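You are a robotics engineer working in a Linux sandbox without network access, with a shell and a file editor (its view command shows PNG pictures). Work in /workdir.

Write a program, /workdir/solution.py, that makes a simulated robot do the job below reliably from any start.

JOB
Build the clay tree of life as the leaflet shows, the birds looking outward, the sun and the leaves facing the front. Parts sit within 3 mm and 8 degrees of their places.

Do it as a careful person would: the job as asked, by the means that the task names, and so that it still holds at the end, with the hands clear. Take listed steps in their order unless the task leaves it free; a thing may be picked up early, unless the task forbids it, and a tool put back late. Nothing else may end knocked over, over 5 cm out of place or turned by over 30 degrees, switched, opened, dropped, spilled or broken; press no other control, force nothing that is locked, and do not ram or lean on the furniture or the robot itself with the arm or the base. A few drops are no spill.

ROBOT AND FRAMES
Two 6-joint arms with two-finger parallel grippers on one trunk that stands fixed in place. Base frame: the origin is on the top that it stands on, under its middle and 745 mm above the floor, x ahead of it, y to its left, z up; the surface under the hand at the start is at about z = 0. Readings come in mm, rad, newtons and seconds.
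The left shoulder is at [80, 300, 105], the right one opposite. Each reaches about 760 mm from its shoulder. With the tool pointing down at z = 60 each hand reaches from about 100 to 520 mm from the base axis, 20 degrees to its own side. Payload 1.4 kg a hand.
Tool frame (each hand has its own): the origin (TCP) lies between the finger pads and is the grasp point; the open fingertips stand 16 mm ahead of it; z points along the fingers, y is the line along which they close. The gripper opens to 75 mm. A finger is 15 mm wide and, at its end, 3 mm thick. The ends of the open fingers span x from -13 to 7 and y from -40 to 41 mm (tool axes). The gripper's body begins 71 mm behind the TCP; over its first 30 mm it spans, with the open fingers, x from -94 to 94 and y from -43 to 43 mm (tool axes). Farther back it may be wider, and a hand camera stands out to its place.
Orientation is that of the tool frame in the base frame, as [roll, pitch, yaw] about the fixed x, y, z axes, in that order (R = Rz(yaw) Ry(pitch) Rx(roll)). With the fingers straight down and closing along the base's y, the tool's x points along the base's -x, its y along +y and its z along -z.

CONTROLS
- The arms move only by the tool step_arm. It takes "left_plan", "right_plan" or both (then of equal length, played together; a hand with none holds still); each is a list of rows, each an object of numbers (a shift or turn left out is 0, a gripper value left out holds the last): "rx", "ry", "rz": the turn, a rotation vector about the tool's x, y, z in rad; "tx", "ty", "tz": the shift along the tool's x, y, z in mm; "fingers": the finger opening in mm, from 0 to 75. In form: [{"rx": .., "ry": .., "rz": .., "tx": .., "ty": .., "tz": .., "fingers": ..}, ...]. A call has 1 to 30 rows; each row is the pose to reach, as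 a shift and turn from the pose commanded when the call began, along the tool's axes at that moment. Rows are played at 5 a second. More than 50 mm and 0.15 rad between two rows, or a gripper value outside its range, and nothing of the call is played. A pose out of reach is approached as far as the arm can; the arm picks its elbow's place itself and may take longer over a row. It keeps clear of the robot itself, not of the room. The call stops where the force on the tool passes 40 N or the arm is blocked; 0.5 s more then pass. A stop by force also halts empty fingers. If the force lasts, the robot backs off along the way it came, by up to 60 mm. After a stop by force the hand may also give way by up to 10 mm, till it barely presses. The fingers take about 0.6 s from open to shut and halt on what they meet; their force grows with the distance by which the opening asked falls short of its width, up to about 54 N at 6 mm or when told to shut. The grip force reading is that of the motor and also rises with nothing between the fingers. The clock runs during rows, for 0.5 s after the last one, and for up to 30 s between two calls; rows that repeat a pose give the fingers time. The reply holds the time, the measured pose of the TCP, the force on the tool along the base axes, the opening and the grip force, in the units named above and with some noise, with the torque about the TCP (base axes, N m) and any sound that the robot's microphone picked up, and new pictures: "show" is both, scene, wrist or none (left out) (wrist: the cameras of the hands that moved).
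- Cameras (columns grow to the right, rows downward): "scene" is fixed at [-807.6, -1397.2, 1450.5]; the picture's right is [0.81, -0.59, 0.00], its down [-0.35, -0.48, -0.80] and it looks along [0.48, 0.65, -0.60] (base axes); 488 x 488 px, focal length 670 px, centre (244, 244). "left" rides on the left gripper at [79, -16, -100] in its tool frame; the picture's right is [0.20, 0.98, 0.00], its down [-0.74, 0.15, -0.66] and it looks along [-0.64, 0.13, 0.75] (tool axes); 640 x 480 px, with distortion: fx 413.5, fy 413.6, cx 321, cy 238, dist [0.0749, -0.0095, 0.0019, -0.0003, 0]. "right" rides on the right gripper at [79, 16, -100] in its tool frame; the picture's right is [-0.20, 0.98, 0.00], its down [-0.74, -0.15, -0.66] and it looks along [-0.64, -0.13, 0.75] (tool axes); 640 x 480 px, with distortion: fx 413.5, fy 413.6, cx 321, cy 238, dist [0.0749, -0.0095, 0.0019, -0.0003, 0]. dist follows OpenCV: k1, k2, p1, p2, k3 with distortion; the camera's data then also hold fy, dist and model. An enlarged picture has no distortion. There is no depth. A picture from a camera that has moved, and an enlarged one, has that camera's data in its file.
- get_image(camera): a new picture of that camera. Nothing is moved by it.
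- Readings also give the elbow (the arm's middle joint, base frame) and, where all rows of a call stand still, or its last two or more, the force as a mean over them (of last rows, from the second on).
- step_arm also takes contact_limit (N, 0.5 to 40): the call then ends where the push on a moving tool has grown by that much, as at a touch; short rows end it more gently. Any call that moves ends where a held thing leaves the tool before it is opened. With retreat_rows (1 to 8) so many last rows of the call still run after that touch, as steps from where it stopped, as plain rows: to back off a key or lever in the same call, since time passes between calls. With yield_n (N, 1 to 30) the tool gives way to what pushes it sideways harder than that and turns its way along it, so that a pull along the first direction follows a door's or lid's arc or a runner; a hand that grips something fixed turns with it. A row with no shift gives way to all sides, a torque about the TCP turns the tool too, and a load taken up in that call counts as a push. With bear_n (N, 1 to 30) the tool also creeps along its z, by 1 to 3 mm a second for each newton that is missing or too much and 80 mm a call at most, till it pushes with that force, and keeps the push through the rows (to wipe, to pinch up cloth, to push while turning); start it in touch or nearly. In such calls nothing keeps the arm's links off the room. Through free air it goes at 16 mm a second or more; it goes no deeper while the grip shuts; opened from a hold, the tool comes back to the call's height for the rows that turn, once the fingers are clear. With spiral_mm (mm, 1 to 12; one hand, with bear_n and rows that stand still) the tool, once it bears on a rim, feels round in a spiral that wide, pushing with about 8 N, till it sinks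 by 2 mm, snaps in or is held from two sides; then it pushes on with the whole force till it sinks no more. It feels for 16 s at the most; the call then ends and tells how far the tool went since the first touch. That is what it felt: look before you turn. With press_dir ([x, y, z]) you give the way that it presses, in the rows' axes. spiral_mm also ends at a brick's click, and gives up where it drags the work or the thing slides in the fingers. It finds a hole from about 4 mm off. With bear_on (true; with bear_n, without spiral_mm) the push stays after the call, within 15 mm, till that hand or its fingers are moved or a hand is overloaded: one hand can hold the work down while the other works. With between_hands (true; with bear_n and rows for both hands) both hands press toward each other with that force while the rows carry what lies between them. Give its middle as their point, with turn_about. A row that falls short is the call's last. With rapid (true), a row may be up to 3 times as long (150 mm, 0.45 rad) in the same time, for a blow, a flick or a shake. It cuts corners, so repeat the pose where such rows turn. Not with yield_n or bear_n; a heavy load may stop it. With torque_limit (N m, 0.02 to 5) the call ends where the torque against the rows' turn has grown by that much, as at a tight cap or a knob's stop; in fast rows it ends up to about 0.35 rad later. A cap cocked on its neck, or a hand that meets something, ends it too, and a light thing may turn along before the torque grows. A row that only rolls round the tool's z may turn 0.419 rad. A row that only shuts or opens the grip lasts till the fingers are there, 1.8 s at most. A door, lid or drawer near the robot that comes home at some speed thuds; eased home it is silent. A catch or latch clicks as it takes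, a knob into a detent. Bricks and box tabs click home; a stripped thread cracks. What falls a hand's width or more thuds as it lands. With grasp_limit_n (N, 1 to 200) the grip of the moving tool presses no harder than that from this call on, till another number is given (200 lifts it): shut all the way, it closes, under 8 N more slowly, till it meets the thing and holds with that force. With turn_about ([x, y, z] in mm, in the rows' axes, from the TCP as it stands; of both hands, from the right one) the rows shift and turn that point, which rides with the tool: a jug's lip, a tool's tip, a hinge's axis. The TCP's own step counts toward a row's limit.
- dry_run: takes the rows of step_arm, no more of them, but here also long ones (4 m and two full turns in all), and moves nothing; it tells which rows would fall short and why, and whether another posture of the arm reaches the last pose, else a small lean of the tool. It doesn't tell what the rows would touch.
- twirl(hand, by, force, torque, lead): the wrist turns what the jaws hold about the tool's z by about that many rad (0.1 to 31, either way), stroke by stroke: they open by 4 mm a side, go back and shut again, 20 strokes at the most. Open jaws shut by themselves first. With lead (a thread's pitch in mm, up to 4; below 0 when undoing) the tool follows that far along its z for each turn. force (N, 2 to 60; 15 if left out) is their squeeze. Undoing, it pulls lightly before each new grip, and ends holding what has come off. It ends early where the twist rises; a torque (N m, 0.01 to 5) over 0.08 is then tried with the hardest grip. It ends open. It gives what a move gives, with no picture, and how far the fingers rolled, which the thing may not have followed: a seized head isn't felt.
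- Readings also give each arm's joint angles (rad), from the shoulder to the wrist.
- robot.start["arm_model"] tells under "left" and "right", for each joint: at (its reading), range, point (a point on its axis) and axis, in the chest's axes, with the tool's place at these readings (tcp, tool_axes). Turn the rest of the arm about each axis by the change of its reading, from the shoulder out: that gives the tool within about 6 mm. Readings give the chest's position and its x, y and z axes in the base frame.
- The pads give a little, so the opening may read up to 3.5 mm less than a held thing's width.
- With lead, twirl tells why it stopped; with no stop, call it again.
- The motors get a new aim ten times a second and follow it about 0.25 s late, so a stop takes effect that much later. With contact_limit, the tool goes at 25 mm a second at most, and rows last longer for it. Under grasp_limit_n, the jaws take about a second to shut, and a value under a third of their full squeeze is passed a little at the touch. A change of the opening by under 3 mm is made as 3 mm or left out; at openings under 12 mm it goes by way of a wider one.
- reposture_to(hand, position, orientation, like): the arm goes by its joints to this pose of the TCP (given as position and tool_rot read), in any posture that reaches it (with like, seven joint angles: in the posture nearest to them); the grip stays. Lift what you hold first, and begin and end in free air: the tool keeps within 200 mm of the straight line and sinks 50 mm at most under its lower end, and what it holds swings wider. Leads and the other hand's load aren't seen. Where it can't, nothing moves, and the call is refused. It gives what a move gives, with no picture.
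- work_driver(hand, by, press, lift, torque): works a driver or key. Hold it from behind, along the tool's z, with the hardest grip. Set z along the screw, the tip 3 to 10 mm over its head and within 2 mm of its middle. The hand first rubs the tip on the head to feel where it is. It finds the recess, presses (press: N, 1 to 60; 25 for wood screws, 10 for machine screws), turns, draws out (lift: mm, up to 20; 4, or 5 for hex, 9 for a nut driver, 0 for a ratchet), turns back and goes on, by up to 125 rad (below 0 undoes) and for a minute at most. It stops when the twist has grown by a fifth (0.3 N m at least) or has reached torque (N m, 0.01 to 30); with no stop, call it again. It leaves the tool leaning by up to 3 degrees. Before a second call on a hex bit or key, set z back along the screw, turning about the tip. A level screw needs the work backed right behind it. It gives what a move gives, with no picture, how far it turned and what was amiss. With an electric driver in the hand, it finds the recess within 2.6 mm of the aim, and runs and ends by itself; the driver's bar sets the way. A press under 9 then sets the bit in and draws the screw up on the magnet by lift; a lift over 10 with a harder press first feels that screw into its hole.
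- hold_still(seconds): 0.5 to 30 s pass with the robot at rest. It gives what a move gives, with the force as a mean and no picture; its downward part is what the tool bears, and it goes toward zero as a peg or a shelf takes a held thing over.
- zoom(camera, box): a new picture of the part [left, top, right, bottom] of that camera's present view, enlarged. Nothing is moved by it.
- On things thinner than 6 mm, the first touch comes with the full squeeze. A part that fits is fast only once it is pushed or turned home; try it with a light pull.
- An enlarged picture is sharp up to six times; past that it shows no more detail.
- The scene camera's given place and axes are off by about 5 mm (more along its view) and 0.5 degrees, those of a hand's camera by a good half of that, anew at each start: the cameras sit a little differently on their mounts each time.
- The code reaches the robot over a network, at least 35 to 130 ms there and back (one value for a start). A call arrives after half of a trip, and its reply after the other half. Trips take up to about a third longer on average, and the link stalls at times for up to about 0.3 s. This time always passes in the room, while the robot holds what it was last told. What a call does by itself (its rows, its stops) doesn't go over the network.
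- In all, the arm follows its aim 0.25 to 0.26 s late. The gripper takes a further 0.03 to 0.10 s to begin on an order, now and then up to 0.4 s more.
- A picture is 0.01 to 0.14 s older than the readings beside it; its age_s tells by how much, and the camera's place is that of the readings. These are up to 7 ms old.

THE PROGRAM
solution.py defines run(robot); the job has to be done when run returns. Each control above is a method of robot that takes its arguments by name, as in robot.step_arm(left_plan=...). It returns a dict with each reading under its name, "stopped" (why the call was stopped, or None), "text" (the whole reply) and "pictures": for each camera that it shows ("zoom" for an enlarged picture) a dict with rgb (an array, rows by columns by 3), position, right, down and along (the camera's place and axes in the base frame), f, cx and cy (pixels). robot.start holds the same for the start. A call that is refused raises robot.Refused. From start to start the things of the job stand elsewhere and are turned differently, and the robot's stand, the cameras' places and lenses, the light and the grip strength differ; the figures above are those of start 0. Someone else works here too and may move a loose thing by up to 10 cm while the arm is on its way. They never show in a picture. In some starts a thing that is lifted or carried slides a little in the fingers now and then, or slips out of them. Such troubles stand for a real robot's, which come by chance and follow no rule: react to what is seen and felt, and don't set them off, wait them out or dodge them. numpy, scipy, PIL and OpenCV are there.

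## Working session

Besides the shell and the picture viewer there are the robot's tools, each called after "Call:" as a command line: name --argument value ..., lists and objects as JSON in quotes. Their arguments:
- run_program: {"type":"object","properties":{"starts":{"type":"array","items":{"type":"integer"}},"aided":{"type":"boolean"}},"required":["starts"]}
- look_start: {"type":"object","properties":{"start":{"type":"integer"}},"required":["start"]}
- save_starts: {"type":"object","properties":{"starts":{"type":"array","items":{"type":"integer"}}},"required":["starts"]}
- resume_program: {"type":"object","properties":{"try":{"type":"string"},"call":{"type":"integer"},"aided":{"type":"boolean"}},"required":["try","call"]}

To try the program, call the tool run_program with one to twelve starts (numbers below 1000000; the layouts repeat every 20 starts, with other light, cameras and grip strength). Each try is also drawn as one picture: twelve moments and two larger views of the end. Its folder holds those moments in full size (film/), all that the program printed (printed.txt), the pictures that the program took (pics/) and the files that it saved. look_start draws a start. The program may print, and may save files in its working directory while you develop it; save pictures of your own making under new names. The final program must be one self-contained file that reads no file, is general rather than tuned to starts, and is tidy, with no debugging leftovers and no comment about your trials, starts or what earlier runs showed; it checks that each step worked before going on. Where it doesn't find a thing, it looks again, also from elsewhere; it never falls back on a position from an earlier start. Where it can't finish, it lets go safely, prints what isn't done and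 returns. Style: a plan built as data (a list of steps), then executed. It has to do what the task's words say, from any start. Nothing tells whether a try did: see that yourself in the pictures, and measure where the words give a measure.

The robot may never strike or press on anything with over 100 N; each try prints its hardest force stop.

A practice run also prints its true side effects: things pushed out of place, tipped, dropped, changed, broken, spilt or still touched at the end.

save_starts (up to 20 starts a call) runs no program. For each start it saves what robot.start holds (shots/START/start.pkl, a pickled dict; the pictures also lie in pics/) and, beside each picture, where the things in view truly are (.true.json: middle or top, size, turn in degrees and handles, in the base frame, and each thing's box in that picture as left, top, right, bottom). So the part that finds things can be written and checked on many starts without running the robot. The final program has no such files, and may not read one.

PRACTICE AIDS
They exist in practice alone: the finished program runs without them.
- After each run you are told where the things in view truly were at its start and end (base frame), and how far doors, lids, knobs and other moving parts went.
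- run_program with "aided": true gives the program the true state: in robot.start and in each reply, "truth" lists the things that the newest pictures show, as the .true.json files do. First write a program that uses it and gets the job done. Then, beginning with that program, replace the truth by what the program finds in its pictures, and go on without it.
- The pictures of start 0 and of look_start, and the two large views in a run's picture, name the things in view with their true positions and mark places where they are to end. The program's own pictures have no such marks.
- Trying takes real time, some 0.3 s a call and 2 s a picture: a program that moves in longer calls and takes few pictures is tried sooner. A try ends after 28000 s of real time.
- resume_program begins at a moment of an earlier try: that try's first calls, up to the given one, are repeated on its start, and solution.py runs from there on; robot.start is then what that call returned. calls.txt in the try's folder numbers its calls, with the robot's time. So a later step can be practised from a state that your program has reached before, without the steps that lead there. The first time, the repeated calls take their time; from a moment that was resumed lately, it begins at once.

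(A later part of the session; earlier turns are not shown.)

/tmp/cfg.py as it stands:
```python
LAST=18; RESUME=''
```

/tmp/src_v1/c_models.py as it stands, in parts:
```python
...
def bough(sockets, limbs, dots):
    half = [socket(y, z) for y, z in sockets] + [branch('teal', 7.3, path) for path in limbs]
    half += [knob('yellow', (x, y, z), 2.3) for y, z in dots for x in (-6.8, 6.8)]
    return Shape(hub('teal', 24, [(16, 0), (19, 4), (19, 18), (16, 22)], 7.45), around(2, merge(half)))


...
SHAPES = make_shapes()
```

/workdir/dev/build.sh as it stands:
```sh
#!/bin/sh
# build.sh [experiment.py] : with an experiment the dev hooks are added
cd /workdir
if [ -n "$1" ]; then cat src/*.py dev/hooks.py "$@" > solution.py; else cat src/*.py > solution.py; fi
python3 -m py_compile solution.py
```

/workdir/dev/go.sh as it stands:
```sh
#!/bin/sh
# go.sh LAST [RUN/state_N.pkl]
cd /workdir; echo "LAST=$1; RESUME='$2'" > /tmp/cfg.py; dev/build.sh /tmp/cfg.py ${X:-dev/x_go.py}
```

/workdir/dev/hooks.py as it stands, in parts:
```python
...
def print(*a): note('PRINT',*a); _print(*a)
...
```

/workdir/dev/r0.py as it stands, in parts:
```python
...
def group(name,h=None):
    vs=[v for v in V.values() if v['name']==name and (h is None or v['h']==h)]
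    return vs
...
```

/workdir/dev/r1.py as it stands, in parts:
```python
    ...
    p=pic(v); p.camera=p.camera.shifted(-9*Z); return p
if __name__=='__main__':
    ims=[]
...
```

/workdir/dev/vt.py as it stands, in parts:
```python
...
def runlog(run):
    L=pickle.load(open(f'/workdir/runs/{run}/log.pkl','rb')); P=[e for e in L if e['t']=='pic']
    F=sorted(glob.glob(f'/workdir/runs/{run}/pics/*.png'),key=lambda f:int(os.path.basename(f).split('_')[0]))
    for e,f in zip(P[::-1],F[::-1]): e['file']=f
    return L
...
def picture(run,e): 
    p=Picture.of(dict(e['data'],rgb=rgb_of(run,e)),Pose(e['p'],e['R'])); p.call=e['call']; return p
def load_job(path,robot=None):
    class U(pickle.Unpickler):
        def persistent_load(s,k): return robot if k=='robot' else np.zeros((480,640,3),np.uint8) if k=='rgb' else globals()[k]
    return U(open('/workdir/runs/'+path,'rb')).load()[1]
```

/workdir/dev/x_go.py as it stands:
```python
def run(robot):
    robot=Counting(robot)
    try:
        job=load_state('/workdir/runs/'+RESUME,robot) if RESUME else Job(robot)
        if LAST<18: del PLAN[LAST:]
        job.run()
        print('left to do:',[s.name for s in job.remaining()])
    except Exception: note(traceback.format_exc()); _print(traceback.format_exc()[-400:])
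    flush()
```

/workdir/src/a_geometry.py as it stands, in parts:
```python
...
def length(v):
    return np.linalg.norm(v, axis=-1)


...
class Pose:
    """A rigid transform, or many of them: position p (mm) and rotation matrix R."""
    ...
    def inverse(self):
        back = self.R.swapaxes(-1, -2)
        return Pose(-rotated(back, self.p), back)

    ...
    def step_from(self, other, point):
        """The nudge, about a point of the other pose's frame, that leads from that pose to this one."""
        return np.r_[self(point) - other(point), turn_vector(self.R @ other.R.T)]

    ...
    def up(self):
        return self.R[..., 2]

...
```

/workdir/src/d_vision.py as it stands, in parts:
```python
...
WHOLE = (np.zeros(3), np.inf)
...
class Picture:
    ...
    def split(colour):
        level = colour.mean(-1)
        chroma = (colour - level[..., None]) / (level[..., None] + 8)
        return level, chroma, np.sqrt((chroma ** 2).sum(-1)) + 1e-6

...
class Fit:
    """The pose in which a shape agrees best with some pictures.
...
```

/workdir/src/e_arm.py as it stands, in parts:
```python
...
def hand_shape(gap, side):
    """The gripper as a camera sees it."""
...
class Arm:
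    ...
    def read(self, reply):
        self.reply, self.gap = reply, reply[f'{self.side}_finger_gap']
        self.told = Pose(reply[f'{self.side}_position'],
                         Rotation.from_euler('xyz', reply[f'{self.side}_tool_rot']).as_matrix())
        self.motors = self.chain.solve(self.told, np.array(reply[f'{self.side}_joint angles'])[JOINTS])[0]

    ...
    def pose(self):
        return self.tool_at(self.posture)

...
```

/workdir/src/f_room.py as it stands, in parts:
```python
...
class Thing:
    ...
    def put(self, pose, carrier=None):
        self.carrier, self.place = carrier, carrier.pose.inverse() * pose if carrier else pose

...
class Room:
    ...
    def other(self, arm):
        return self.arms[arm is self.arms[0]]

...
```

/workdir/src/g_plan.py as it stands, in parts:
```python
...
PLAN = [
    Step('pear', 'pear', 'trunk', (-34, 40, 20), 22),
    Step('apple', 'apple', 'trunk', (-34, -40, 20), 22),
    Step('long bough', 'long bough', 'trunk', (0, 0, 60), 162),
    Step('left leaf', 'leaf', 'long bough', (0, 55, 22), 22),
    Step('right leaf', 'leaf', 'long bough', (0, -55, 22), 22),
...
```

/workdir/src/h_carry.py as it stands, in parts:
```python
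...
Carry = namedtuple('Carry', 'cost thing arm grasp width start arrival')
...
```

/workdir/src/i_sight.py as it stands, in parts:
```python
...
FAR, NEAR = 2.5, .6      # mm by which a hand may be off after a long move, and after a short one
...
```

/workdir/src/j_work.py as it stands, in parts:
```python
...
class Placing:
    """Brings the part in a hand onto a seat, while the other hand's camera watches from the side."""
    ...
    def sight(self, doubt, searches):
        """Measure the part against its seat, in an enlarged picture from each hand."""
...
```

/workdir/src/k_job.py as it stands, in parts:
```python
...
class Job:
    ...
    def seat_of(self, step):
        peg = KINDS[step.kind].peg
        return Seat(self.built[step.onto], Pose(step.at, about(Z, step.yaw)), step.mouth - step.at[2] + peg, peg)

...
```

```bash
cd /workdir/dev && cat > replay.py <<'E'
from vt import *
def set_arm(arm,e): arm.motors,arm.play,arm.gap=e['motors'],e['play'],e['gap']
def serve(run,arm,e):
    def f(*a):
        p=picture(run,e); p.camera=arm.camera; p.hands=[(hand_shape(round(arm.gap),arm.sign),arm.calibration.mount.inverse())]; return p
    set_arm(arm,e); arm.look_at=arm.look=f
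_f=Fit.__init__
def fi(self,pictures,shape,guess,spread,others=(),search=4.,focus=WHOLE):
    _f(self,pictures,shape,guess,spread,others,search,focus); d=self.pose.step_from(guess,focus[0])
    print('   fit',next(k for k,v in SHAPES.items() if v is shape),search,round(self.score,2),d[:3],np.degrees(d[3:]))
Fit.__init__=fi
def go(run,state,n,hold_call,calls):
    job=load_job(f'{run}/state_{state}.pkl'); room=job.room; L=runlog(run); P={e['call']:e for e in L if e['t']=='pic'}
    for a in room.arms: a.carrier=None
    step=PLAN[n]; seat=job.seat_of(step); arm=room.arms[P[hold_call]['side']=='right']; set_arm(arm,P[hold_call])
    f=max([e for e in L if e['t']=='fit' and e['call']==hold_call],key=lambda e:e['score'])
    th=min([t for t in room.things if t.kind==step.kind],key=lambda t:length(t.pose.p-f['pose'][0])); th.put(Pose(*f['pose']),arm); arm.held=th
    pl=Placing(room,Carry(0,th,arm,None,0,None,None),seat)
    for k,c in enumerate(calls):
        serve(run,arm,P[c]); serve(run,room.other(arm),P[c+1]); t=time.time(); b=[a.pose.p for a in (arm,room.other(arm))]
        pl.sight(*((FAR,(5,11)) if k==0 else (NEAR,(0,4)))); e=pl.error
        print(c,e.p-seat.rise*Z,np.degrees(e.up[:2]),round(e.yaw,1),'nudge',arm.pose.p-b[0],room.other(arm).pose.p-b[1],'bough',pl.bough and round(pl.bough.place.yaw,2),'trunk',job.built['trunk'].pose.p,round(time.time()-t,1))
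if __name__=='__main__':
    go('014_start0',2,2,116,[119])
    go('014_start6',2,2,131,[134,139,144,148,153,156])
    go('014_start6',8,8,345,[348,351,354])
E
python3 replay.py
```

```text
   fit long bough 0 0.63 [ 0.06 -0.22  0.  ] [-0.05 -0.3  -0.13]
   fit trunk 5 0.85 [ 0.57 -1.21 -3.51] [ 0.   -0.02  0.16]
   fit trunk 5 0.67 [-0.73 -0.15 -2.13] [0.05 0.06 0.06]
   fit long bough 5 0.7 [-1.55 -1.05 -4.51] [-0.16  0.22 -0.12]
119 [-1.29  1.49 13.76] [ 0.44 -0.44] 0.2 nudge [ 1.17 -2.23  0.23] [-1.7  -4.57  1.19] bough None trunk [333.19  96.48  -0.  ] 1.2
   fit long bough 0 0.58 [ 0.04 -0.3  -0.01] [-0.04 -0.35 -0.28]
   fit trunk 5 0.81 [-0.07 -0.33 -3.38] [-0.18  0.17  0.09]
   fit trunk 5 0.78 [-1.24 -1.97 -0.13] [0.01 0.05 0.14]
   fit long bough 5 0.66 [-1.11 -1.02 -4.9 ] [-0.01  0.21  0.29]
134 [-0.59  0.55 11.92] [ 0.38 -0.33] 0.3 nudge [ 0.85 -1.36 -0.6 ] [-1.09 -2.1  -0.04] bough None trunk [333.14  95.9    0.  ] 1.2
   fit long bough 0 0.58 [ 0.64 -1.45  0.03] [-0.21 -0.06 -0.18]
   fit trunk 0 0.95 [ 1.45 -1.73 -0.25] [-0.12  0.15  0.07]
   fit trunk 0 0.85 [-2.4  -3.82 -0.87] [0.04 0.12 0.27]
   fit long bough 0 0.63 [-1.98 -4.06 -0.72] [ 0.14  0.19 -0.1 ]
139 [-2.42 -0.53  3.24] [0.03 0.52] -0.5 nudge [-0.42  0.05 -0.03] [ 0.26 -0.04  0.24] bough None trunk [333.36  95.88  -0.  ] 1.0
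   fit long bough 0 0.59 [ 0.63 -1.18 -0.17] [-0.1  -0.22 -0.04]
   fit trunk 0 0.97 [ 0.58 -1.54 -0.18] [-0.09  0.16  0.05]
   fit trunk 0 0.92 [-1.96 -3.7  -1.58] [0.01 0.11 0.28]
   fit long bough 0 0.66 [-1.85 -4.45  0.09] [ 0.24  0.16 -0.02]
144 [0.52 1.23 2.82] [0.2  0.24] -0.0 nudge [-0.04  0.03  0.53] [0.1  0.08 0.72] bough None trunk [333.28  95.73  -0.02] 0.8
   fit long bough 0 0.57 [ 0.36 -0.53 -0.14] [-0.11 -0.2  -0.07]
   fit trunk 0 0.98 [ 0.31 -2.05  0.  ] [-0.08  0.15  0.06]
   fit trunk 0 0.91 [-1.58 -3.43 -0.71] [0.08 0.07 0.21]
   fit long bough 0 0.68 [-2.26 -3.75 -0.04] [0.19 0.09 0.11]
148 [-0.13  1.66  2.33] [-0.15 -0.22] -0.3 nudge [0.07 0.17 0.56] [0.09 0.12 0.2 ] bough None trunk [333.04  95.24  -0.02] 0.9
   fit long bough 0 0.61 [ 0.52 -1.03 -0.17] [-0.12 -0.17 -0.12]
   fit trunk 0 0.97 [ 0.49 -1.03  0.34] [-0.05  0.15  0.03]
   fit trunk 0 0.91 [-1.62 -2.93 -0.48] [-0.02  0.08  0.21]
   fit long bough 0 0.65 [-1.42 -3.74 -0.34] [0.13 0.1  0.05]
153 [-0.05  0.33  2.86] [-1.05 -0.46] -0.7 nudge [-0.08 -0.01  0.14] [0.1  0.08 0.09] bough None trunk [333.01  95.14  -0.03] 0.9
   fit long bough 0 0.6 [ 0.21 -0.4  -0.06] [-0.09 -0.15 -0.11]
   fit trunk 0 0.98 [ 0.69 -0.73 -0.  ] [-0.    0.02  0.03]
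   fit trunk 0 0.93 [-1.55 -2.71  0.  ] [-0.06  0.13  0.18]
   fit long bough 0 0.66 [-1.78 -3.64 -1.12] [0.07 0.18 0.04]
156 [-0.46  0.3  -6.87] [-0.69 -0.52] -0.6 nudge [-0.23  0.   -0.17] [ 0.14 -0.02  0.17] bough None trunk [333.13  95.16  -0.03] 0.9
   fit holder 0 0.8 [-0.1  -0.02  0.02] [-0.05  0.18  1.02]
   fit long bough 5 0.76 [ 4.48 -0.99  1.37] [-0.12 -0.2   1.39]
   fit long bough 5 0.78 [ 0.66  2.12 -4.31] [0.27 0.55 1.73]
   fit holder 5 0.6 [ 1.91 -1.62 -1.23] [ 0.15  0.85 -0.03]
348 [ 0.64  4.38 12.65] [0.93 0.01] -0.0 nudge [ 0.11  1.01 -0.84] [ 0.68 -1.37  2.18] bough 1.36 trunk [333.06  95.64  -0.  ] 0.9
   fit holder 0 0.79 [-0.46 -0.06  0.27] [-0.03 -0.18  1.18]
   fit long bough 0 0.77 [-0.14 -0.14  0.05] [-0.03 -0.25 -0.31]
   fit long bough 0 0.8 [ 0.42 -0.07 -0.09] [0.13 0.37 0.96]
   fit holder 0 0.64 [ 1.38 -2.1  -0.86] [0.17 0.39 0.16]
351 [-0.76 -0.06  2.82] [ 0.56 -0.08] 0.0 nudge [ 0.02 -0.03  0.09] [ 0.06  0.09 -0.06] bough 1.49 trunk [332.95  95.55  -0.  ] 0.8
   fit holder 0 0.79 [-0.55 -0.07  0.3 ] [-0.03 -0.11  1.36]
   fit long bough 0 0.69 [-1.1  -0.41 -0.11] [-0.06 -0.2  -0.58]
   fit long bough 0 0.8 [0.84 0.15 0.05] [-0.05  0.39  0.82]
   fit holder 0 0.66 [ 1.29 -1.55 -0.94] [0.32 0.51 0.38]
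354 [ 0.2  -0.55 -6.81] [ 0.42 -0.1 ] 0.0 nudge [0.24 0.09 0.17] [-0.13  0.   -0.09] bough 1.41 trunk [332.79  95.42  -0.  ] 0.8
```

```bash
cd /workdir
dev/go.sh 18
```

```text
(no output)
```

Call:
run_program --starts '[20,21,22,23,24,25,26,27]' --aided true

```text
start 20: the program ran to its end; ended at 556 s after 204 calls; force stops 0; side effects: none; picture: runs/016_start20/film.png
truly, at the start (base frame, mm): tree trunk middle [330.0, 95.0, 90.0], turned -90.0 degrees; long bough middle [460.0, 315.0, 35.0], turned -90.0 degrees; trunk bead middle [330.0, 462.0, 29.0], turned -90.0 degrees; short bough middle [460.0, -260.0, 32.0], turned -90.0 degrees; clay sun middle [330.0, -342.0, 47.0], turned -90.0 degrees; clay leaf middle [330.0, 289.0, 37.0], turned -90.0 degrees; pink clay flower middle [245.0, 346.0, 33.0], turned -90.0 degrees; candle holder middle [245.0, 288.0, 29.0], turned -90.0 degrees; yellow clay flower middle [245.0, 404.0, 33.0], turned -90.0 degrees; clay bird middle [330.0, 347.0, 37.0], turned -90.0 degrees; thin candle middle [245.0, 462.0, 47.0], turned -90.0 degrees; clay leaf middle [245.0, -283.0, 37.0], turned -90.0 degrees; pink clay flower middle [330.0, -168.0, 33.0], turned -90.0 degrees; candle holder middle [330.0, -226.0, 29.0], turned -90.0 degrees; clay bird middle [245.0, -225.0, 37.0], turned -90.0 degrees; thin candle middle [245.0, -342.0, 47.0], turned -90.0 degrees
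truly, at the end (base frame, mm): tree trunk middle [330.0, 95.0, 90.0], turned -90.0 degrees; long bough middle [332.0, 95.0, 95.0], turned -90.0 degrees; trunk bead middle [330.0, 462.0, 29.0], turned -90.0 degrees; short bough middle [460.0, -260.0, 32.0], turned -90.0 degrees; clay sun middle [330.0, -342.0, 47.0], turned -90.0 degrees; clay leaf middle [330.0, 289.0, 37.0], turned -90.0 degrees; pink clay flower middle [245.0, 346.0, 33.0], turned -90.0 degrees; candle holder middle [245.0, 288.0, 29.0], turned -90.0 degrees; yellow clay flower middle [245.0, 404.0, 33.0], turned -90.0 degrees; clay bird middle [330.0, 347.0, 37.0], turned -90.0 degrees; thin candle middle [245.0, 462.0, 47.0], turned -90.0 degrees; clay leaf middle [333.0, 151.0, 101.0], turned -92.0 degrees; pink clay flower middle [330.0, -168.0, 33.0], turned -90.0 degrees; candle holder middle [330.0, -226.0, 29.0], turned -90.0 degrees; yellow clay flower middle [245.0, -168.0, 33.0], turned -90.0 degrees; clay bird middle [245.0, -225.0, 37.0], turned -90.0 degrees
Setback: no grip brings the leaf to its place.
Setback: no grip brings the leaf to its place.
Setback: no grip brings the leaf to its place.
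Setback: no grip brings the leaf to its place.
Setback: no grip brings the leaf to its place.
Setback: no grip brings the leaf to its place.
Setback: no grip brings the leaf to its place.
Setback: no grip brings the leaf to its place.
Setback: no grip brings the leaf to its place.
Setback: no grip brings the leaf to its place.
Setback: no grip brings the leaf to its place.
Setback: no grip brings the leaf to its place.
Setback: no grip brings the leaf to its place.
Setback: no grip brings the leaf to its place.
left to do: ['right leaf', 'left pink flower', 'right pink flower', 'left holder', 'right holder', 'bead', 'short bough', 'sun', 'left yellow flower', 'right yellow flower', 'left bird', 'right bird', 'left candle', 'right candle']

start 21: the program ran to its end; ended at 1166 s after 429 calls; force stops 0; side effects: tree bead is still touched; picture: runs/016_start21/film.png
truly, at the start (base frame, mm): tree trunk middle [330.0, 95.0, 90.0], turned -90.0 degrees; long bough middle [460.0, 315.0, 35.0], turned -90.0 degrees; trunk bead middle [330.0, 462.0, 29.0], turned -90.0 degrees; short bough middle [460.0, -260.0, 32.0], turned -90.0 degrees; clay sun middle [330.0, -342.0, 47.0], turned -90.0 degrees; clay leaf middle [330.0, 289.0, 37.0], turned -90.0 degrees; pink clay flower middle [245.0, 346.0, 33.0], turned -90.0 degrees; candle holder middle [245.0, 288.0, 29.0], turned -90.0 degrees; yellow clay flower middle [245.0, 404.0, 33.0], turned -90.0 degrees; clay bird middle [330.0, 347.0, 37.0], turned -90.0 degrees; thin candle middle [245.0, 462.0, 47.0], turned -90.0 degrees; clay leaf middle [245.0, -283.0, 37.0], turned -90.0 degrees; pink clay flower middle [330.0, -168.0, 33.0], turned -90.0 degrees; candle holder middle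 [330.0, -226.0, 29.0], turned -90.0 degrees; clay bird middle [245.0, -225.0, 37.0], turned -90.0 degrees; thin candle middle [245.0, -342.0, 47.0], turned -90.0 degrees
truly, at the end (base frame, mm): tree trunk middle [330.0, 95.0, 90.0], turned -90.0 degrees; long bough middle [333.0, 95.0, 95.0], turned -90.0 degrees; trunk bead middle [331.0, 461.0, 58.0], turned -95.0 degrees; short bough middle [460.0, -260.0, 32.0], turned -90.0 degrees; clay sun middle [330.0, -342.0, 47.0], turned -90.0 degrees; clay leaf middle [333.0, 40.0, 101.0], turned 85.0 degrees; pink clay flower middle [333.0, 195.0, 107.0], turned -90.0 degrees; candle holder middle [334.0, 243.0, 123.0], turned -128.0 degrees; yellow clay flower middle [245.0, 404.0, 33.0], turned -90.0 degrees; clay bird middle [330.0, 347.0, 37.0], turned -90.0 degrees; thin candle middle [245.0, 462.0, 47.0], turned -90.0 degrees; clay leaf middle [333.0, 151.0, 101.0], turned -92.0 degrees; pink clay flower middle [333.0, -5.0, 107.0], turned -85.0 degrees; candle holder middle [332.0, -53.0, 123.0], turned -81.0 degrees; yellow clay flower middle [245.0, -168.0, 33.0], turned -90.0 degrees; clay bird middle [245.0, -225.0, 37.0], turned -90.0 degrees
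Setback: the other hand finds no place to watch from.
Setback: there is no place for the bead as it lies in the hand.
Setback: there is no place for the bead as it lies in the hand.
Setback: there is no place for the bead as it lies in the hand.
Setback: there is no place for the bead as it lies in the hand.
Setback: there is no place for the bead as it lies in the hand.
Setback: there is no place for the bead as it lies in the hand.
Setback: there is no place for the bead as it lies in the hand.
Setback: there is no place for the bead as it lies in the hand.
Setback: there is no place for the bead as it lies in the hand.
Setback: there is no place for the bead as it lies in the hand.
Setback: there is no place for the bead as it lies in the hand.
Setback: there is no place for the bead as it lies in the hand.
Setback: there is no place for the bead as it lies in the hand.
left to do: ['bead', 'short bough', 'sun', 'left yellow flower', 'right yellow flower', 'left bird', 'right bird', 'left candle', 'right candle']

start 22: the program ran to its end; ended at 439 s after 167 calls; force stops 0; side effects: tree pear is still touched; picture: runs/016_start22/film.png
truly, at the start (base frame, mm): tree trunk middle [330.0, 95.0, 90.0], turned -90.0 degrees; long bough middle [460.0, 315.0, 35.0], turned -90.0 degrees; trunk bead middle [330.0, 462.0, 29.0], turned -90.0 degrees; short bough middle [460.0, -260.0, 32.0], turned -90.0 degrees; clay sun middle [330.0, -342.0, 47.0], turned -90.0 degrees; clay leaf middle [330.0, 289.0, 37.0], turned -90.0 degrees; pink clay flower middle [245.0, 346.0, 33.0], turned -90.0 degrees; candle holder middle [245.0, 288.0, 29.0], turned -90.0 degrees; yellow clay flower middle [245.0, 404.0, 33.0], turned -90.0 degrees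; clay bird middle [330.0, 347.0, 37.0], turned -90.0 degrees; thin candle middle [245.0, 462.0, 47.0], turned -90.0 degrees; clay leaf middle [245.0, -283.0, 37.0], turned -90.0 degrees; pink clay flower middle [330.0, -168.0, 33.0], turned -90.0 degrees; candle holder middle [330.0, -226.0, 29.0], turned -90.0 degrees; clay bird middle [245.0, -225.0, 37.0], turned -90.0 degrees; thin candle middle [245.0, -342.0, 47.0], turned -90.0 degrees
truly, at the end (base frame, mm): tree trunk middle [318.0, 21.0, 90.0], turned -91.0 degrees; long bough middle [460.0, 315.0, 35.0], turned -90.0 degrees; trunk bead middle [330.0, 462.0, 29.0], turned -90.0 degrees; short bough middle [460.0, -260.0, 32.0], turned -90.0 degrees; clay sun middle [330.0, -342.0, 47.0], turned -90.0 degrees; clay leaf middle [330.0, 289.0, 37.0], turned -90.0 degrees; pink clay flower middle [245.0, 346.0, 33.0], turned -90.0 degrees; candle holder middle [245.0, 288.0, 29.0], turned -90.0 degrees; yellow clay flower middle [245.0, 404.0, 33.0], turned -90.0 degrees; clay bird middle [330.0, 347.0, 37.0], turned -90.0 degrees; thin candle middle [245.0, 462.0, 47.0], turned -90.0 degrees; clay leaf middle [245.0, -283.0, 37.0], turned -90.0 degrees; pink clay flower middle [330.0, -168.0, 33.0], turned -90.0 degrees; candle holder middle [330.0, -226.0, 29.0], turned -90.0 degrees; yellow clay flower middle [245.0, -168.0, 33.0], turned -90.0 degrees; clay bird middle [245.0, -225.0, 37.0], turned -90.0 degrees
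Setback: the trunk is not where it was.
Setback: there is no place for the pear as it lies in the hand.
Setback: there is no place for the pear as it lies in the hand.
Setback: there is no place for the pear as it lies in the hand.
Setback: there is no place for the pear as it lies in the hand.
Setback: there is no place for the pear as it lies in the hand.
Setback: there is no place for the pear as it lies in the hand.
Setback: there is no place for the pear as it lies in the hand.
Setback: there is no place for the pear as it lies in the hand.
Setback: there is no place for the pear as it lies in the hand.
Setback: there is no place for the pear as it lies in the hand.
Setback: there is no place for the pear as it lies in the hand.
Setback: there is no place for the pear as it lies in the hand.
Setback: there is no place for the pear as it lies in the hand.
left to do: ['pear', 'apple', 'long bough', 'left leaf', 'right leaf', 'left pink flower', 'right pink flower', 'left holder', 'right holder', 'bead', 'short bough', 'sun', 'left yellow flower', 'right yellow flower', 'left bird', 'right bird', 'left candle', 'right candle']

start 23: the program ran to its end; ended at 1244 s after 379 calls; force stops 0; side effects: none; picture: runs/016_start23/film.png
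truly, at the start (base frame, mm): tree trunk middle [330.0, 95.0, 90.0], turned -90.0 degrees; long bough middle [460.0, 315.0, 35.0], turned -90.0 degrees; trunk bead middle [330.0, 462.0, 29.0], turned -90.0 degrees; short bough middle [460.0, -260.0, 32.0], turned -90.0 degrees; clay sun middle [330.0, -342.0, 47.0], turned -90.0 degrees; clay leaf middle [330.0, 289.0, 37.0], turned -90.0 degrees; pink clay flower middle [245.0, 346.0, 33.0], turned -90.0 degrees; candle holder middle [245.0, 288.0, 29.0], turned -90.0 degrees; yellow clay flower middle [245.0, 404.0, 33.0], turned -90.0 degrees; clay bird middle [330.0, 347.0, 37.0], turned -90.0 degrees; thin candle middle [245.0, 462.0, 47.0], turned -90.0 degrees; clay leaf middle [245.0, -283.0, 37.0], turned -90.0 degrees; thin candle middle [245.0, -342.0, 47.0], turned -90.0 degrees; clay pear middle [330.0, 404.0, 33.0], turned -90.0 degrees; clay apple middle [330.0, -284.0, 31.0], turned -90.0 degrees; teal t-shirt middle [326.0, -512.0, 36.0], its own corners (two of the hem, then the upper outer ends) [[331.0, -591.0, 5.0], [322.0, -519.0, 5.0], [424.0, -463.0, 5.0], [249.0, -567.0, 5.0]], the middle of its top edge [349.0, -428.0, 9.0], 21% lying open
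truly, at the end (base frame, mm): tree trunk middle [330.0, 95.0, 90.0], turned -90.0 degrees; long bough middle [332.0, 95.0, 95.0], turned -91.0 degrees; trunk bead middle [330.0, 462.0, 29.0], turned -90.0 degrees; short bough middle [460.0, -260.0, 32.0], turned -90.0 degrees; clay sun middle [330.0, -342.0, 47.0], turned -90.0 degrees; clay leaf middle [330.0, 289.0, 37.0], turned -90.0 degrees; candle holder middle [245.0, 288.0, 29.0], turned -90.0 degrees; yellow clay flower middle [245.0, 404.0, 33.0], turned -90.0 degrees; clay bird middle [330.0, 347.0, 37.0], turned -90.0 degrees; thin candle middle [245.0, 462.0, 47.0], turned -90.0 degrees; clay leaf middle [245.0, -283.0, 37.0], turned -90.0 degrees; pink clay flower middle [330.0, -168.0, 33.0], turned -90.0 degrees; candle holder middle [330.0, -226.0, 29.0], turned -90.0 degrees; yellow clay flower middle [245.0, -168.0, 33.0], turned -90.0 degrees; clay bird middle [245.0, -225.0, 37.0], turned -90.0 degrees; thin candle middle [245.0, -342.0, 47.0], turned -90.0 degrees
Setback: the long bough is not to be seen at its seat.
Setback: no grip brings the apple to its place.
Setback: no grip brings the apple to its place.
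Setback: no grip brings the apple to its place.
Setback: no grip brings the apple to its place.
Setback: no grip brings the apple to its place.
Setback: no grip brings the apple to its place.
Setback: no grip brings the apple to its place.
Setback: no grip brings the apple to its place.
Setback: no grip brings the apple to its place.
Setback: no grip brings the apple to its place.
Setback: no grip brings the apple to its place.
Setback: no grip brings the apple to its place.
Setback: no grip brings the apple to its place.
left to do: ['apple', 'long bough', 'left leaf', 'right leaf', 'left pink flower', 'right pink flower', 'left holder', 'right holder', 'bead', 'short bough', 'sun', 'left yellow flower', 'right yellow flower', 'left bird', 'right bird', 'left candle', 'right candle']

start 24: the program ran to its end; ended at 1186 s after 448 calls; force stops 0; side effects: tree bead is still touched; picture: runs/016_start24/film.png
truly, at the start (base frame, mm): tree trunk middle [330.0, 95.0, 90.0], turned -90.0 degrees; long bough middle [460.0, 315.0, 35.0], turned -90.0 degrees; trunk bead middle [330.0, 462.0, 29.0], turned -90.0 degrees; short bough middle [460.0, -260.0, 32.0], turned -90.0 degrees; clay sun middle [330.0, -342.0, 47.0], turned -90.0 degrees; clay leaf middle [330.0, 289.0, 37.0], turned -90.0 degrees; pink clay flower middle [245.0, 346.0, 33.0], turned -90.0 degrees; candle holder middle [245.0, 288.0, 29.0], turned -90.0 degrees; yellow clay flower middle [245.0, 404.0, 33.0], turned -90.0 degrees; clay bird middle [330.0, 347.0, 37.0], turned -90.0 degrees; thin candle middle [245.0, 462.0, 47.0], turned -90.0 degrees; clay leaf middle [245.0, -283.0, 37.0], turned -90.0 degrees; candle holder middle [330.0, -226.0, 29.0],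 turned -90.0 degrees; clay bird middle [245.0, -225.0, 37.0], turned -90.0 degrees; thin candle middle [245.0, -342.0, 47.0], turned -90.0 degrees; clay pear middle [330.0, 404.0, 33.0], turned -90.0 degrees
truly, at the end (base frame, mm): tree trunk middle [330.0, 95.0, 90.0], turned -90.0 degrees; long bough middle [332.0, 95.0, 95.0], turned -90.0 degrees; trunk bead middle [334.0, 463.0, 59.0], turned -91.0 degrees; short bough middle [460.0, -260.0, 32.0], turned -90.0 degrees; clay sun middle [330.0, -342.0, 47.0], turned -90.0 degrees; clay leaf middle [333.0, 150.0, 101.0], turned -91.0 degrees; pink clay flower middle [332.0, 195.0, 107.0], turned -105.0 degrees; candle holder middle [333.0, 243.0, 123.0], turned -74.0 degrees; yellow clay flower middle [245.0, 404.0, 33.0], turned -90.0 degrees; clay bird middle [330.0, 347.0, 37.0], turned -90.0 degrees; thin candle middle [245.0, 462.0, 47.0], turned -90.0 degrees; clay leaf middle [333.0, 40.0, 101.0], turned 93.0 degrees; pink clay flower middle [333.0, -5.0, 107.0], turned -93.0 degrees; candle holder middle [333.0, -53.0, 123.0], turned -89.0 degrees; yellow clay flower middle [245.0, -168.0, 33.0], turned -90.0 degrees; clay bird middle [245.0, -225.0, 37.0], turned -90.0 degrees
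Setback: the other hand finds no place to watch from.
Setback: there is no place for the bead as it lies in the hand.
Setback: there is no place for the bead as it lies in the hand.
Setback: there is no place for the bead as it lies in the hand.
Setback: there is no place for the bead as it lies in the hand.
Setback: there is no place for the bead as it lies in the hand.
Setback: there is no place for the bead as it lies in the hand.
Setback: there is no place for the bead as it lies in the hand.
Setback: there is no place for the bead as it lies in the hand.
Setback: there is no place for the bead as it lies in the hand.
Setback: there is no place for the bead as it lies in the hand.
Setback: there is no place for the bead as it lies in the hand.
Setback: there is no place for the bead as it lies in the hand.
Setback: there is no place for the bead as it lies in the hand.
left to do: ['bead', 'short bough', 'sun', 'left yellow flower', 'right yellow flower', 'left bird', 'right bird', 'left candle', 'right candle']

start 25: the program ran to its end; ended at 530 s after 201 calls; force stops 0; side effects: none; picture: runs/016_start25/film.png
truly, at the start (base frame, mm): tree trunk middle [330.0, 95.0, 90.0], turned -90.0 degrees; long bough middle [460.0, 315.0, 35.0], turned -90.0 degrees; trunk bead middle [330.0, 462.0, 29.0], turned -90.0 degrees; short bough middle [460.0, -260.0, 32.0], turned -90.0 degrees; clay sun middle [330.0, -342.0, 47.0], turned -90.0 degrees; pink clay flower middle [245.0, 346.0, 33.0], turned -90.0 degrees; yellow clay flower middle [245.0, 404.0, 33.0], turned -90.0 degrees; clay bird middle [330.0, 347.0, 37.0], turned -90.0 degrees; thin candle middle [245.0, 462.0, 47.0], turned -90.0 degrees; clay leaf middle [245.0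, -283.0, 37.0], turned -90.0 degrees; pink clay flower middle [330.0, -168.0, 33.0], turned -90.0 degrees; candle holder middle [330.0, -226.0, 29.0], turned -90.0 degrees; yellow clay flower middle [245.0, -168.0, 33.0], turned -90.0 degrees; clay bird middle [245.0, -225.0, 37.0], turned -90.0 degrees; thin candle middle [245.0, -342.0, 47.0], turned -90.0 degrees; clay pear middle [330.0, 404.0, 33.0], turned -90.0 degrees
truly, at the end (base frame, mm): tree trunk middle [330.0, 95.0, 90.0], turned -90.0 degrees; long bough middle [333.0, 95.0, 95.0], turned -90.0 degrees; trunk bead middle [330.0, 462.0, 29.0], turned -90.0 degrees; short bough middle [460.0, -260.0, 32.0], turned -90.0 degrees; clay sun middle [330.0, -342.0, 47.0], turned -90.0 degrees; clay leaf middle [330.0, 289.0, 37.0], turned -90.0 degrees; pink clay flower middle [245.0, 346.0, 33.0], turned -90.0 degrees; candle holder middle [245.0, 288.0, 29.0], turned -90.0 degrees; yellow clay flower middle [245.0, 404.0, 33.0], turned -90.0 degrees; clay bird middle [330.0, 347.0, 37.0], turned -90.0 degrees; thin candle middle [245.0, 462.0, 47.0], turned -90.0 degrees; pink clay flower middle [330.0, -168.0, 33.0], turned -90.0 degrees; candle holder middle [330.0, -226.0, 29.0], turned -90.0 degrees; clay pear middle [299.0, 135.0, 37.0], turned 127.0 degrees; clay apple middle [298.0, 55.0, 35.0], turned 29.0 degrees; grey board middle [360.0, 60.0, 14.0], turned -90.0 degrees
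Setback: no grip brings the leaf to its place.
Setback: no grip brings the leaf to its place.
Setback: no grip brings the leaf to its place.
Setback: no grip brings the leaf to its place.
Setback: no grip brings the leaf to its place.
Setback: no grip brings the leaf to its place.
Setback: no grip brings the leaf to its place.
Setback: no grip brings the leaf to its place.
Setback: no grip brings the leaf to its place.
Setback: no grip brings the leaf to its place.
Setback: no grip brings the leaf to its place.
Setback: no grip brings the leaf to its place.
Setback: no grip brings the leaf to its place.
Setback: no grip brings the leaf to its place.
left to do: ['left leaf', 'right leaf', 'left pink flower', 'right pink flower', 'left holder', 'right holder', 'bead', 'short bough', 'sun', 'left yellow flower', 'right yellow flower', 'left bird', 'right bird', 'left candle', 'right candle']

start 26: the program ran to its end; ended at 1446 s after 527 calls; force stops 0; side effects: tree bead is still touched; picture: runs/016_start26/film.png
truly, at the start (base frame, mm): tree trunk middle [330.0, 95.0, 90.0], turned -90.0 degrees; long bough middle [460.0, 315.0, 35.0], turned -90.0 degrees; trunk bead middle [330.0, 462.0, 29.0], turned -90.0 degrees; short bough middle [460.0, -260.0, 32.0], turned -90.0 degrees; clay sun middle [330.0, -342.0, 47.0], turned -90.0 degrees; clay leaf middle [330.0, 289.0, 37.0], turned -90.0 degrees; pink clay flower middle [245.0, 346.0, 33.0], turned -90.0 degrees; candle holder middle [245.0, 288.0, 29.0], turned -90.0 degrees; yellow clay flower middle [245.0, 404.0, 33.0], turned -90.0 degrees; clay bird middle [330.0, 347.0, 37.0], turned -90.0 degrees; thin candle middle [245.0, 462.0, 47.0], turned -90.0 degrees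; clay leaf middle [245.0, -283.0, 37.0], turned -90.0 degrees; pink clay flower middle [330.0, -168.0, 33.0], turned -90.0 degrees; candle holder middle [330.0, -226.0, 29.0], turned -90.0 degrees; yellow clay flower middle [245.0, -168.0, 33.0], turned -90.0 degrees; clay bird middle [245.0, -225.0, 37.0], turned -90.0 degrees
truly, at the end (base frame, mm): tree trunk middle [330.0, 95.0, 90.0], turned -90.0 degrees; long bough middle [333.0, 95.0, 95.0], turned -90.0 degrees; trunk bead middle [329.0, 463.0, 58.0], turned -92.0 degrees; short bough middle [460.0, -260.0, 32.0], turned -90.0 degrees; clay sun middle [330.0, -342.0, 47.0], turned -90.0 degrees; clay leaf middle [333.0, 150.0, 101.0], turned -90.0 degrees; pink clay flower middle [333.0, 194.0, 107.0], turned -97.0 degrees; candle holder middle [334.0, 242.0, 123.0], turned -126.0 degrees; yellow clay flower middle [245.0, 404.0, 33.0], turned -90.0 degrees; clay bird middle [330.0, 347.0, 37.0], turned -90.0 degrees; thin candle middle [245.0, 462.0, 47.0], turned -90.0 degrees; clay leaf middle [333.0, 40.0, 101.0], turned 90.0 degrees; pink clay flower middle [332.0, -5.0, 107.0], turned -90.0 degrees; candle holder middle [331.0, -53.0, 123.0], turned -86.0 degrees; yellow clay flower middle [245.0, -168.0, 33.0], turned -90.0 degrees; clay bird middle [245.0, -225.0, 37.0], turned -90.0 degrees
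Setback: the left arm stopped: stopped in row 17 (left hand): the held thing left the tool; the commanded pose is now the measured one.
Setback: the other hand finds no place to watch from.
Setback: there is no place for the bead as it lies in the hand.
Setback: there is no place for the bead as it lies in the hand.
Setback: there is no place for the bead as it lies in the hand.
Setback: there is no place for the bead as it lies in the hand.
Setback: there is no place for the bead as it lies in the hand.
Setback: there is no place for the bead as it lies in the hand.
Setback: there is no place for the bead as it lies in the hand.
Setback: there is no place for the bead as it lies in the hand.
Setback: there is no place for the bead as it lies in the hand.
Setback: there is no place for the bead as it lies in the hand.
Setback: there is no place for the bead as it lies in the hand.
Setback: there is no place for the bead as it lies in the hand.
left to do: ['bead', 'short bough', 'sun', 'left yellow flower', 'right yellow flower', 'left bird', 'right bird', 'left candle', 'right candle']

start 27: the program ran to its end; ended at 462 s after 176 calls; force stops 0; side effects: none; picture: runs/016_start27/film.png
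truly, at the start (base frame, mm): tree trunk middle [330.0, 95.0, 90.0], turned -90.0 degrees; long bough middle [460.0, 315.0, 35.0], turned -90.0 degrees; trunk bead middle [330.0, 462.0, 29.0], turned -90.0 degrees; short bough middle [460.0, -260.0, 32.0], turned -90.0 degrees; clay sun middle [330.0, -342.0, 47.0], turned -90.0 degrees; clay leaf middle [330.0, 289.0, 37.0], turned -90.0 degrees; pink clay flower middle [245.0, 346.0, 33.0], turned -90.0 degrees; candle holder middle [245.0, 288.0, 29.0], turned -90.0 degrees; yellow clay flower middle [245.0, 404.0, 33.0], turned -90.0 degrees; clay bird middle [330.0, 347.0, 37.0], turned -90.0 degrees; thin candle middle [245.0, 462.0, 47.0], turned -90.0 degrees; clay leaf middle [245.0, -283.0, 37.0], turned -90.0 degrees; pink clay flower middle [330.0, -168.0, 33.0], turned -90.0 degrees; candle holder middle [330.0, -226.0, 29.0], turned -90.0 degrees; yellow clay flower middle [245.0, -168.0, 33.0], turned -90.0 degrees; clay bird middle [245.0, -225.0, 37.0], turned -90.0 degrees
truly, at the end (base frame, mm): tree trunk middle [330.0, 95.0, 90.0], turned -90.0 degrees; long bough middle [333.0, 95.0, 95.0], turned -90.0 degrees; trunk bead middle [330.0, 462.0, 29.0], turned -90.0 degrees; short bough middle [460.0, -260.0, 32.0], turned -90.0 degrees; clay sun middle [330.0, -342.0, 47.0], turned -90.0 degrees; clay leaf middle [330.0, 289.0, 37.0], turned -90.0 degrees; pink clay flower middle [245.0, 346.0, 33.0], turned -90.0 degrees; candle holder middle [245.0, 288.0, 29.0], turned -90.0 degrees; yellow clay flower middle [245.0, 404.0, 33.0], turned -90.0 degrees; clay bird middle [330.0, 347.0, 37.0], turned -90.0 degrees; thin candle middle [245.0, 462.0, 47.0], turned -90.0 degrees; clay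 leaf middle [245.0, -283.0, 37.0], turned -90.0 degrees; pink clay flower middle [330.0, -168.0, 33.0], turned -90.0 degrees; candle holder middle [330.0, -226.0, 29.0], turned -90.0 degrees; yellow clay flower middle [245.0, -168.0, 33.0], turned -90.0 degrees; clay bird middle [245.0, -225.0, 37.0], turned -90.0 degrees
Setback: no grip brings the leaf to its place.
Setback: no grip brings the leaf to its place.
Setback: no grip brings the leaf to its place.
Setback: no grip brings the leaf to its place.
Setback: no grip brings the leaf to its place.
Setback: no grip brings the leaf to its place.
Setback: no grip brings the leaf to its place.
Setback: no grip brings the leaf to its place.
Setback: no grip brings the leaf to its place.
Setback: no grip brings the leaf to its place.
Setback: no grip brings the leaf to its place.
Setback: no grip brings the leaf to its place.
Setback: no grip brings the leaf to its place.
Setback: no grip brings the leaf to its place.
left to do: ['left leaf', 'right leaf', 'left pink flower', 'right pink flower', 'left holder', 'right holder', 'bead', 'short bough', 'sun', 'left yellow flower', 'right yellow flower', 'left bird', 'right bird', 'left candle', 'right candle']
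```

```bash
cd /workdir
for s in 20 21 24 25 26 27; do echo "== $s"; grep "found leaf\|found bird\|found sun\|TAKE leaf\|area" runs/016_start$s/log.txt | cut -c1-110 | head -9; grep STATE runs/016_start$s/log.txt | tail -1; done; grep -n -B12 -A30 "left the tool" runs/016_start26/log.txt | grep -v "found\|fit#" | cut -c1-200 | head -50
```

```text
== 20
[57]   found leaf [225.9 -283.3  16.3] yaw 0.69 tilt 0.14
[57]   found leaf [310.8 288.6 17.7] yaw -1.85 tilt 0.27
[57]   found sun [311.1 -341.   0.4] yaw -179.65 tilt 0.37
[57]   found bird [311.1 347.1 16.9] yaw -0.40 tilt 0.81
[57]   found bird [225.7 -225.1  17.7] yaw 0.19 tilt 0.15
[57] area [[208.7 -396.2]
[139] TAKE leaf [225.9 -283.3  16.3] left yaw -89 -> -90 pitch 40 cost 6.22
[202] STATE c202 call 202 real 974 cpu 102 {'reposture_to': 1, 'step_arm': 745, 'get_image': 29, 'zoom': 43}
== 21
[57]   found leaf [225.7 -283.2  16.9] yaw 0.15 tilt 0.12
[57]   found leaf [310.9 288.9 17.7] yaw 178.48 tilt 0.61
[57]   found sun [310.7 -341.4  -0.3] yaw -0.13 tilt 0.19
[57]   found bird [310.7 346.6 18. ] yaw -0.09 tilt 0.41
[57]   found bird [225.6 -225.3  17.8] yaw -0.07 tilt 0.48
[57] area [[208.6 -395. ]
[138] TAKE leaf [225.7 -283.2  16.9] left yaw -90 -> -90 pitch 40 cost 6.37
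[172] TAKE leaf [310.9 288.9 17.7] left yaw 88 -> -89 pitch 15 cost 7.36
[426] STATE c426 call 426 real 2360 cpu 283 {'reposture_to': 2, 'step_arm': 1826, 'get_image': 66, 'zoom': 127}
== 24
[59]   found leaf [225.6 -282.8  16.6] yaw 179.67 tilt 0.13
[59]   found leaf [311. 288.8 17.5] yaw -2.27 tilt 0.40
[59]   found sun [310.7 -341.5  -0.5] yaw 0.05 tilt 0.16
[59]   found bird [310.7 346.6 18.1] yaw 0.02 tilt 0.38
[59]   found bird [225.4 -225.1  17.8] yaw 0.27 tilt 0.12
[59] area [[208.7 -395.4]
[158] TAKE leaf [311. 288.8 17.5] left yaw -92 -> -90 pitch 35 cost 4.92
[190] TAKE leaf [225.6 -282.8  16.6] right yaw -90 -> 90 pitch 25 cost 6.26
[445] STATE c445 call 445 real 2324 cpu 260 {'reposture_to': 2, 'step_arm': 1830, 'get_image': 49, 'zoom': 126}
== 25
[81]   found leaf [331. 289.2 16.8] yaw 178.77 tilt 0.20
[81]   found leaf [245.4 -283.  18.1] yaw 179.42 tilt 0.22
[81]   found sun [330.7 -340.6  0.2] yaw 0.49 tilt 0.21
[81]   found bird [331.4 347.2 16.6] yaw -0.04 tilt 0.24
[81]   found bird [245.6 -225.4  17.6] yaw 0.39 tilt 0.38
[81] area [[228.7 -395.3]
[199] STATE c199 call 199 real 853 cpu 76 {'reposture_to': 2, 'step_arm': 682, 'get_image': 34, 'zoom': 36}
== 26
[57]   found leaf [245.6 -283.5  16.2] yaw -0.14 tilt 0.20
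[57]   found leaf [331.1 288.9 17.3] yaw 179.06 tilt 0.62
[57]   found sun [330.8 -341.7  -0.6] yaw 179.94 tilt 0.18
[57]   found bird [330.9 346.4 17.8] yaw -0.00 tilt 0.77
[57]   found bird [245.5 -225.3  17.3] yaw -0.05 tilt 0.41
[57] area [[228.6 -392.3]
[214]   found leaf [245.5 -283.5  16.5] yaw -1.22 tilt 0.54
[214]   found leaf [330.8 288.9 17.9] yaw 179.66 tilt 0.63
[214]   found sun [330.6 -341.8  -0.7] yaw -179.87 tilt 0.04
[524] STATE c524 call 524 real 2729 cpu 283 {'reposture_to': 3, 'step_arm': 2173, 'get_image': 86, 'zoom': 131}
== 27
[58]   found leaf [245.6 -282.6  17.3] yaw -179.99 tilt 0.13
[58]   found leaf [331. 288.8 17.6] yaw 178.25 tilt 0.51
[58]   found sun [330.8 -341.4  -0.3] yaw -0.14 tilt 0.31
[58]   found bird [331.1 346.6 17.5] yaw -0.19 tilt 0.97
[58]   found bird [245.3 -225.  17.6] yaw 0.18 tilt 0.23
[58] area [[228.6 -395.9]
[174] STATE c174 call 174 real 797 cpu 70 {'reposture_to': 1, 'step_arm': 611, 'get_image': 23, 'zoom': 34}
286-[148]   sweep left 15 off [-2.6 0.1 1. ]
288-[150] text step_arm ["left joints allow a turn about the tool's z of: [0.349, -3.84]"]
289-[150]   inch left off [0.8 -0.4 2. ] deg 0.43 F [1.6 0.6 -0.8]
290-[151] text step_arm ["left joints allow a turn about the tool's z of: [0.349, -3.84]"]
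291-[151]   inch left off [-1.2 1.9 0.2] deg 0.30 F [-0.4 -0.9 -1.3]
292-[152] text step_arm ["left joints allow a turn about the tool's z of: [0.349, -3.84]"]
293-[152]   inch left off [3.3 1.1 3.3] deg 0.42 F [1.5 1.2 -0.3]
294-[153] text step_arm ["left joints allow a turn about the tool's z of: [0.349, -3.84]"]
295-[153]   inch left off [-2.8 -1.1 -3.1] deg 0.65 F [1.3 1.2 -0.4]
296-[154] text step_arm ["left joints allow a turn about the tool's z of: [0.349, -3.84]"]
297-[154]   fingers 0 gap 35.30 force 17.00
298:[155] text step_arm ["left joints allow a turn about the tool's z of: [0.349, -3.84]", 'stopped in row 17 (left hand): the held thing left the tool; the commanded pose is now the measured one']
299:[156] PRINT Setback: the left arm stopped: stopped in row 17 (left hand): the held thing left the tool; the commanded pose is now the measured one.
300-[156] STATE c156 call 156 real 726 cpu 48 {'reposture_to': 3, 'step_arm': 560, 'get_image': 25, 'zoom': 36}
301-[157] text step_arm ["left joints allow a turn about the tool's z of: [0.349, -3.84]"]
302-[157]   fingers None gap 0.00 force 3.30
303-[158] text step_arm ["right joints allow a turn about the tool's z of: [1.92, -2.269]"]
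304-[158]   fingers None gap 40.00 force 0.00
305-[159] text step_arm ["left joints allow a turn about the tool's z of: [2.094, -2.269]"]
306-[159]   sweep left 22 off [-0.3 -1.2 4.9]
307-[160] text step_arm ["right joints allow a turn about the tool's z of: [2.094, -2.269]"]
308-[160]   sweep right 25 off [-0.5 1.2 3.3]
309-[161] text step_arm ["left joints allow a turn about the tool's z of: [0.175, -4.189]"]
310-[161]   sweep left 24 off [-0.5 -0.8 -0.7]
311-[163] text step_arm ["left joints allow a turn about the tool's z of: [0.349, -4.189]"]
312-[163]   sweep left 14 off [-0.5 -1.7 0.4]
313-[165] text step_arm ["left joints allow a turn about the tool's z of: [0.175, -1.571]"]
314-[165]   sweep left 7 off [-0.7 -2.4 -2.1]
315-[167] text step_arm ["left joints allow a turn about the tool's z of: [0.175, -4.189]"]
316-[167]   sweep left 12 off [0.4 1. -1.3]
317-[169] text step_arm ["left joints allow a turn about the tool's z of: [0.873, -3.491]"]
318-[169]   sweep left 12 off [-0.6 0.1 -1. ]
319-[171] text step_arm ["left joints allow a turn about the tool's z of: [2.793, -1.745]"]
320-[172] text step_arm ["left joints allow a turn about the tool's z of: [4.189, -0.349]"]
321-[172]   sweep left 38 off [-2.2 -1.4 -3.4]
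322-[174] text step_arm ["left joints allow a turn about the tool's z of: [3.665, -0.524]"]
323-[174]   sweep left 22 off [-2.3 0.7 2.1]
324-[176] text step_arm ["left joints allow a turn about the tool's z of: [3.665, -0.524]"]
325-[176]   sweep left 15 off [-2.6 1.5 -0.2]
326-[178] text step_arm ["left joints allow a turn about the tool's z of: [2.618, -1.571]"]
327-[178]   sweep left 13 off [-1.1 1.3 0.4]
328-[180] text step_arm ["left joints allow a turn about the tool's z of: [1.396, -2.793]"]
329-[181] text step_arm ["left joints allow a turn about the tool's z of: [0.524, -3.84]"]
```

```bash
cd /workdir && for s in 20 21 22 23 24 25 26 27; do echo "== $s"; grep "HOLD" runs/016_start$s/log.txt | python3 -c "
import sys,re
for l in sys.stdin:
    v=[float(x) for x in re.findall(r'-?\d+\.?\d*',l)][1:7]
    if max(map(abs,v[:3]))>2 or max(map(abs,v[3:]))>2.5: print(l.strip())" | uniq -f1 | head -5; done; grep -n "trunk" runs/016_start22/truth.txt; grep "STEP\|TAKE\|sweep\|fingers\|PRINT" runs/016_start22/log.txt | sed -n '25,45p' | cut -c1-120; python3 - <<'E'
import re
L=open('/workdir/runs/016_start26/truth.txt').read().split('\n')
c=int(re.search(r'\[(\d+)\].*left the tool',open('/workdir/runs/016_start26/log.txt').read()).group(1))
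print([l for l in L if l and abs(int(l[1:l.index(']')])-c)<8])
E
```

```text
== 20
[150]  HOLD moved [-1.4 -2.3 -1.3] [0.1 0.2 -0.2] gap 7.60
== 21
[148]  HOLD moved [-0.3 -2.2 -0.4] [-0.  0. -0.2] gap 7.40
== 22
== 23
== 24
[197]  HOLD moved [4.1 1. 7.7] [-0.2 0. -0.2] gap 7.60
== 25
== 26
== 27
1:[1] tree trunk ((330.0, 95.0, 90.0), -90.0, 0)
3:[1] trunk bead ((330.0, 462.0, 29.0), -90.0, 0)
18:[67] tree trunk ((318.0, 21.0, 90.0), -91.0, 0)
[51]   sweep right 16 off [-1.3 -0.9 -2. ]
[53]   sweep right 8 off [0.5 -0.7 1.5]
[55]   sweep right 9 off [1.3 -2.6 -1.7]
[57]   sweep right 27 off [1.6 2.6 1.2]
[57] STEP pear
[57] TAKE pear [330.6 404.8 16.2] left yaw 103 -> -45 pitch 35 cost 7.05
[58]   sweep left 25 off [-2.8 0.1 0.3]
[64]   fingers 0 gap 22.90 force 17.00
[67]   sweep right 24 off [-2.1 -3.4 0.2]
[69]   sweep left 30 off [0.7 0.6 3.1]
[71] PRINT Setback: the trunk is not where it was.
[72]   fingers None gap 22.90 force 17.80
[73]   fingers None gap 75.00 force 0.10
[75]   sweep left 31 off [-0.5 2.2 0.4]
[76]   sweep right 24 off [0.1 0.4 -0.6]
[77]   sweep right 24 off [-1.9 1.6 1. ]
[79]   sweep right 14 off [-0.1 1.6 -0.7]
[81]   sweep right 6 off [0.1 0.6 -0.9]
[83]   sweep right 15 off [-1.9 -1.9 -0.6]
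[85]   sweep right 11 off [-0.9 -1.5 0.7]
[87]   sweep right 27 off [2. -0.1 -2.2]
['[154] long bough ((459.0, 314.0, 35.0), -90.0, 0)', '[155] long bough ((459.0, 315.0, 35.0), -93.0, 0)']
```

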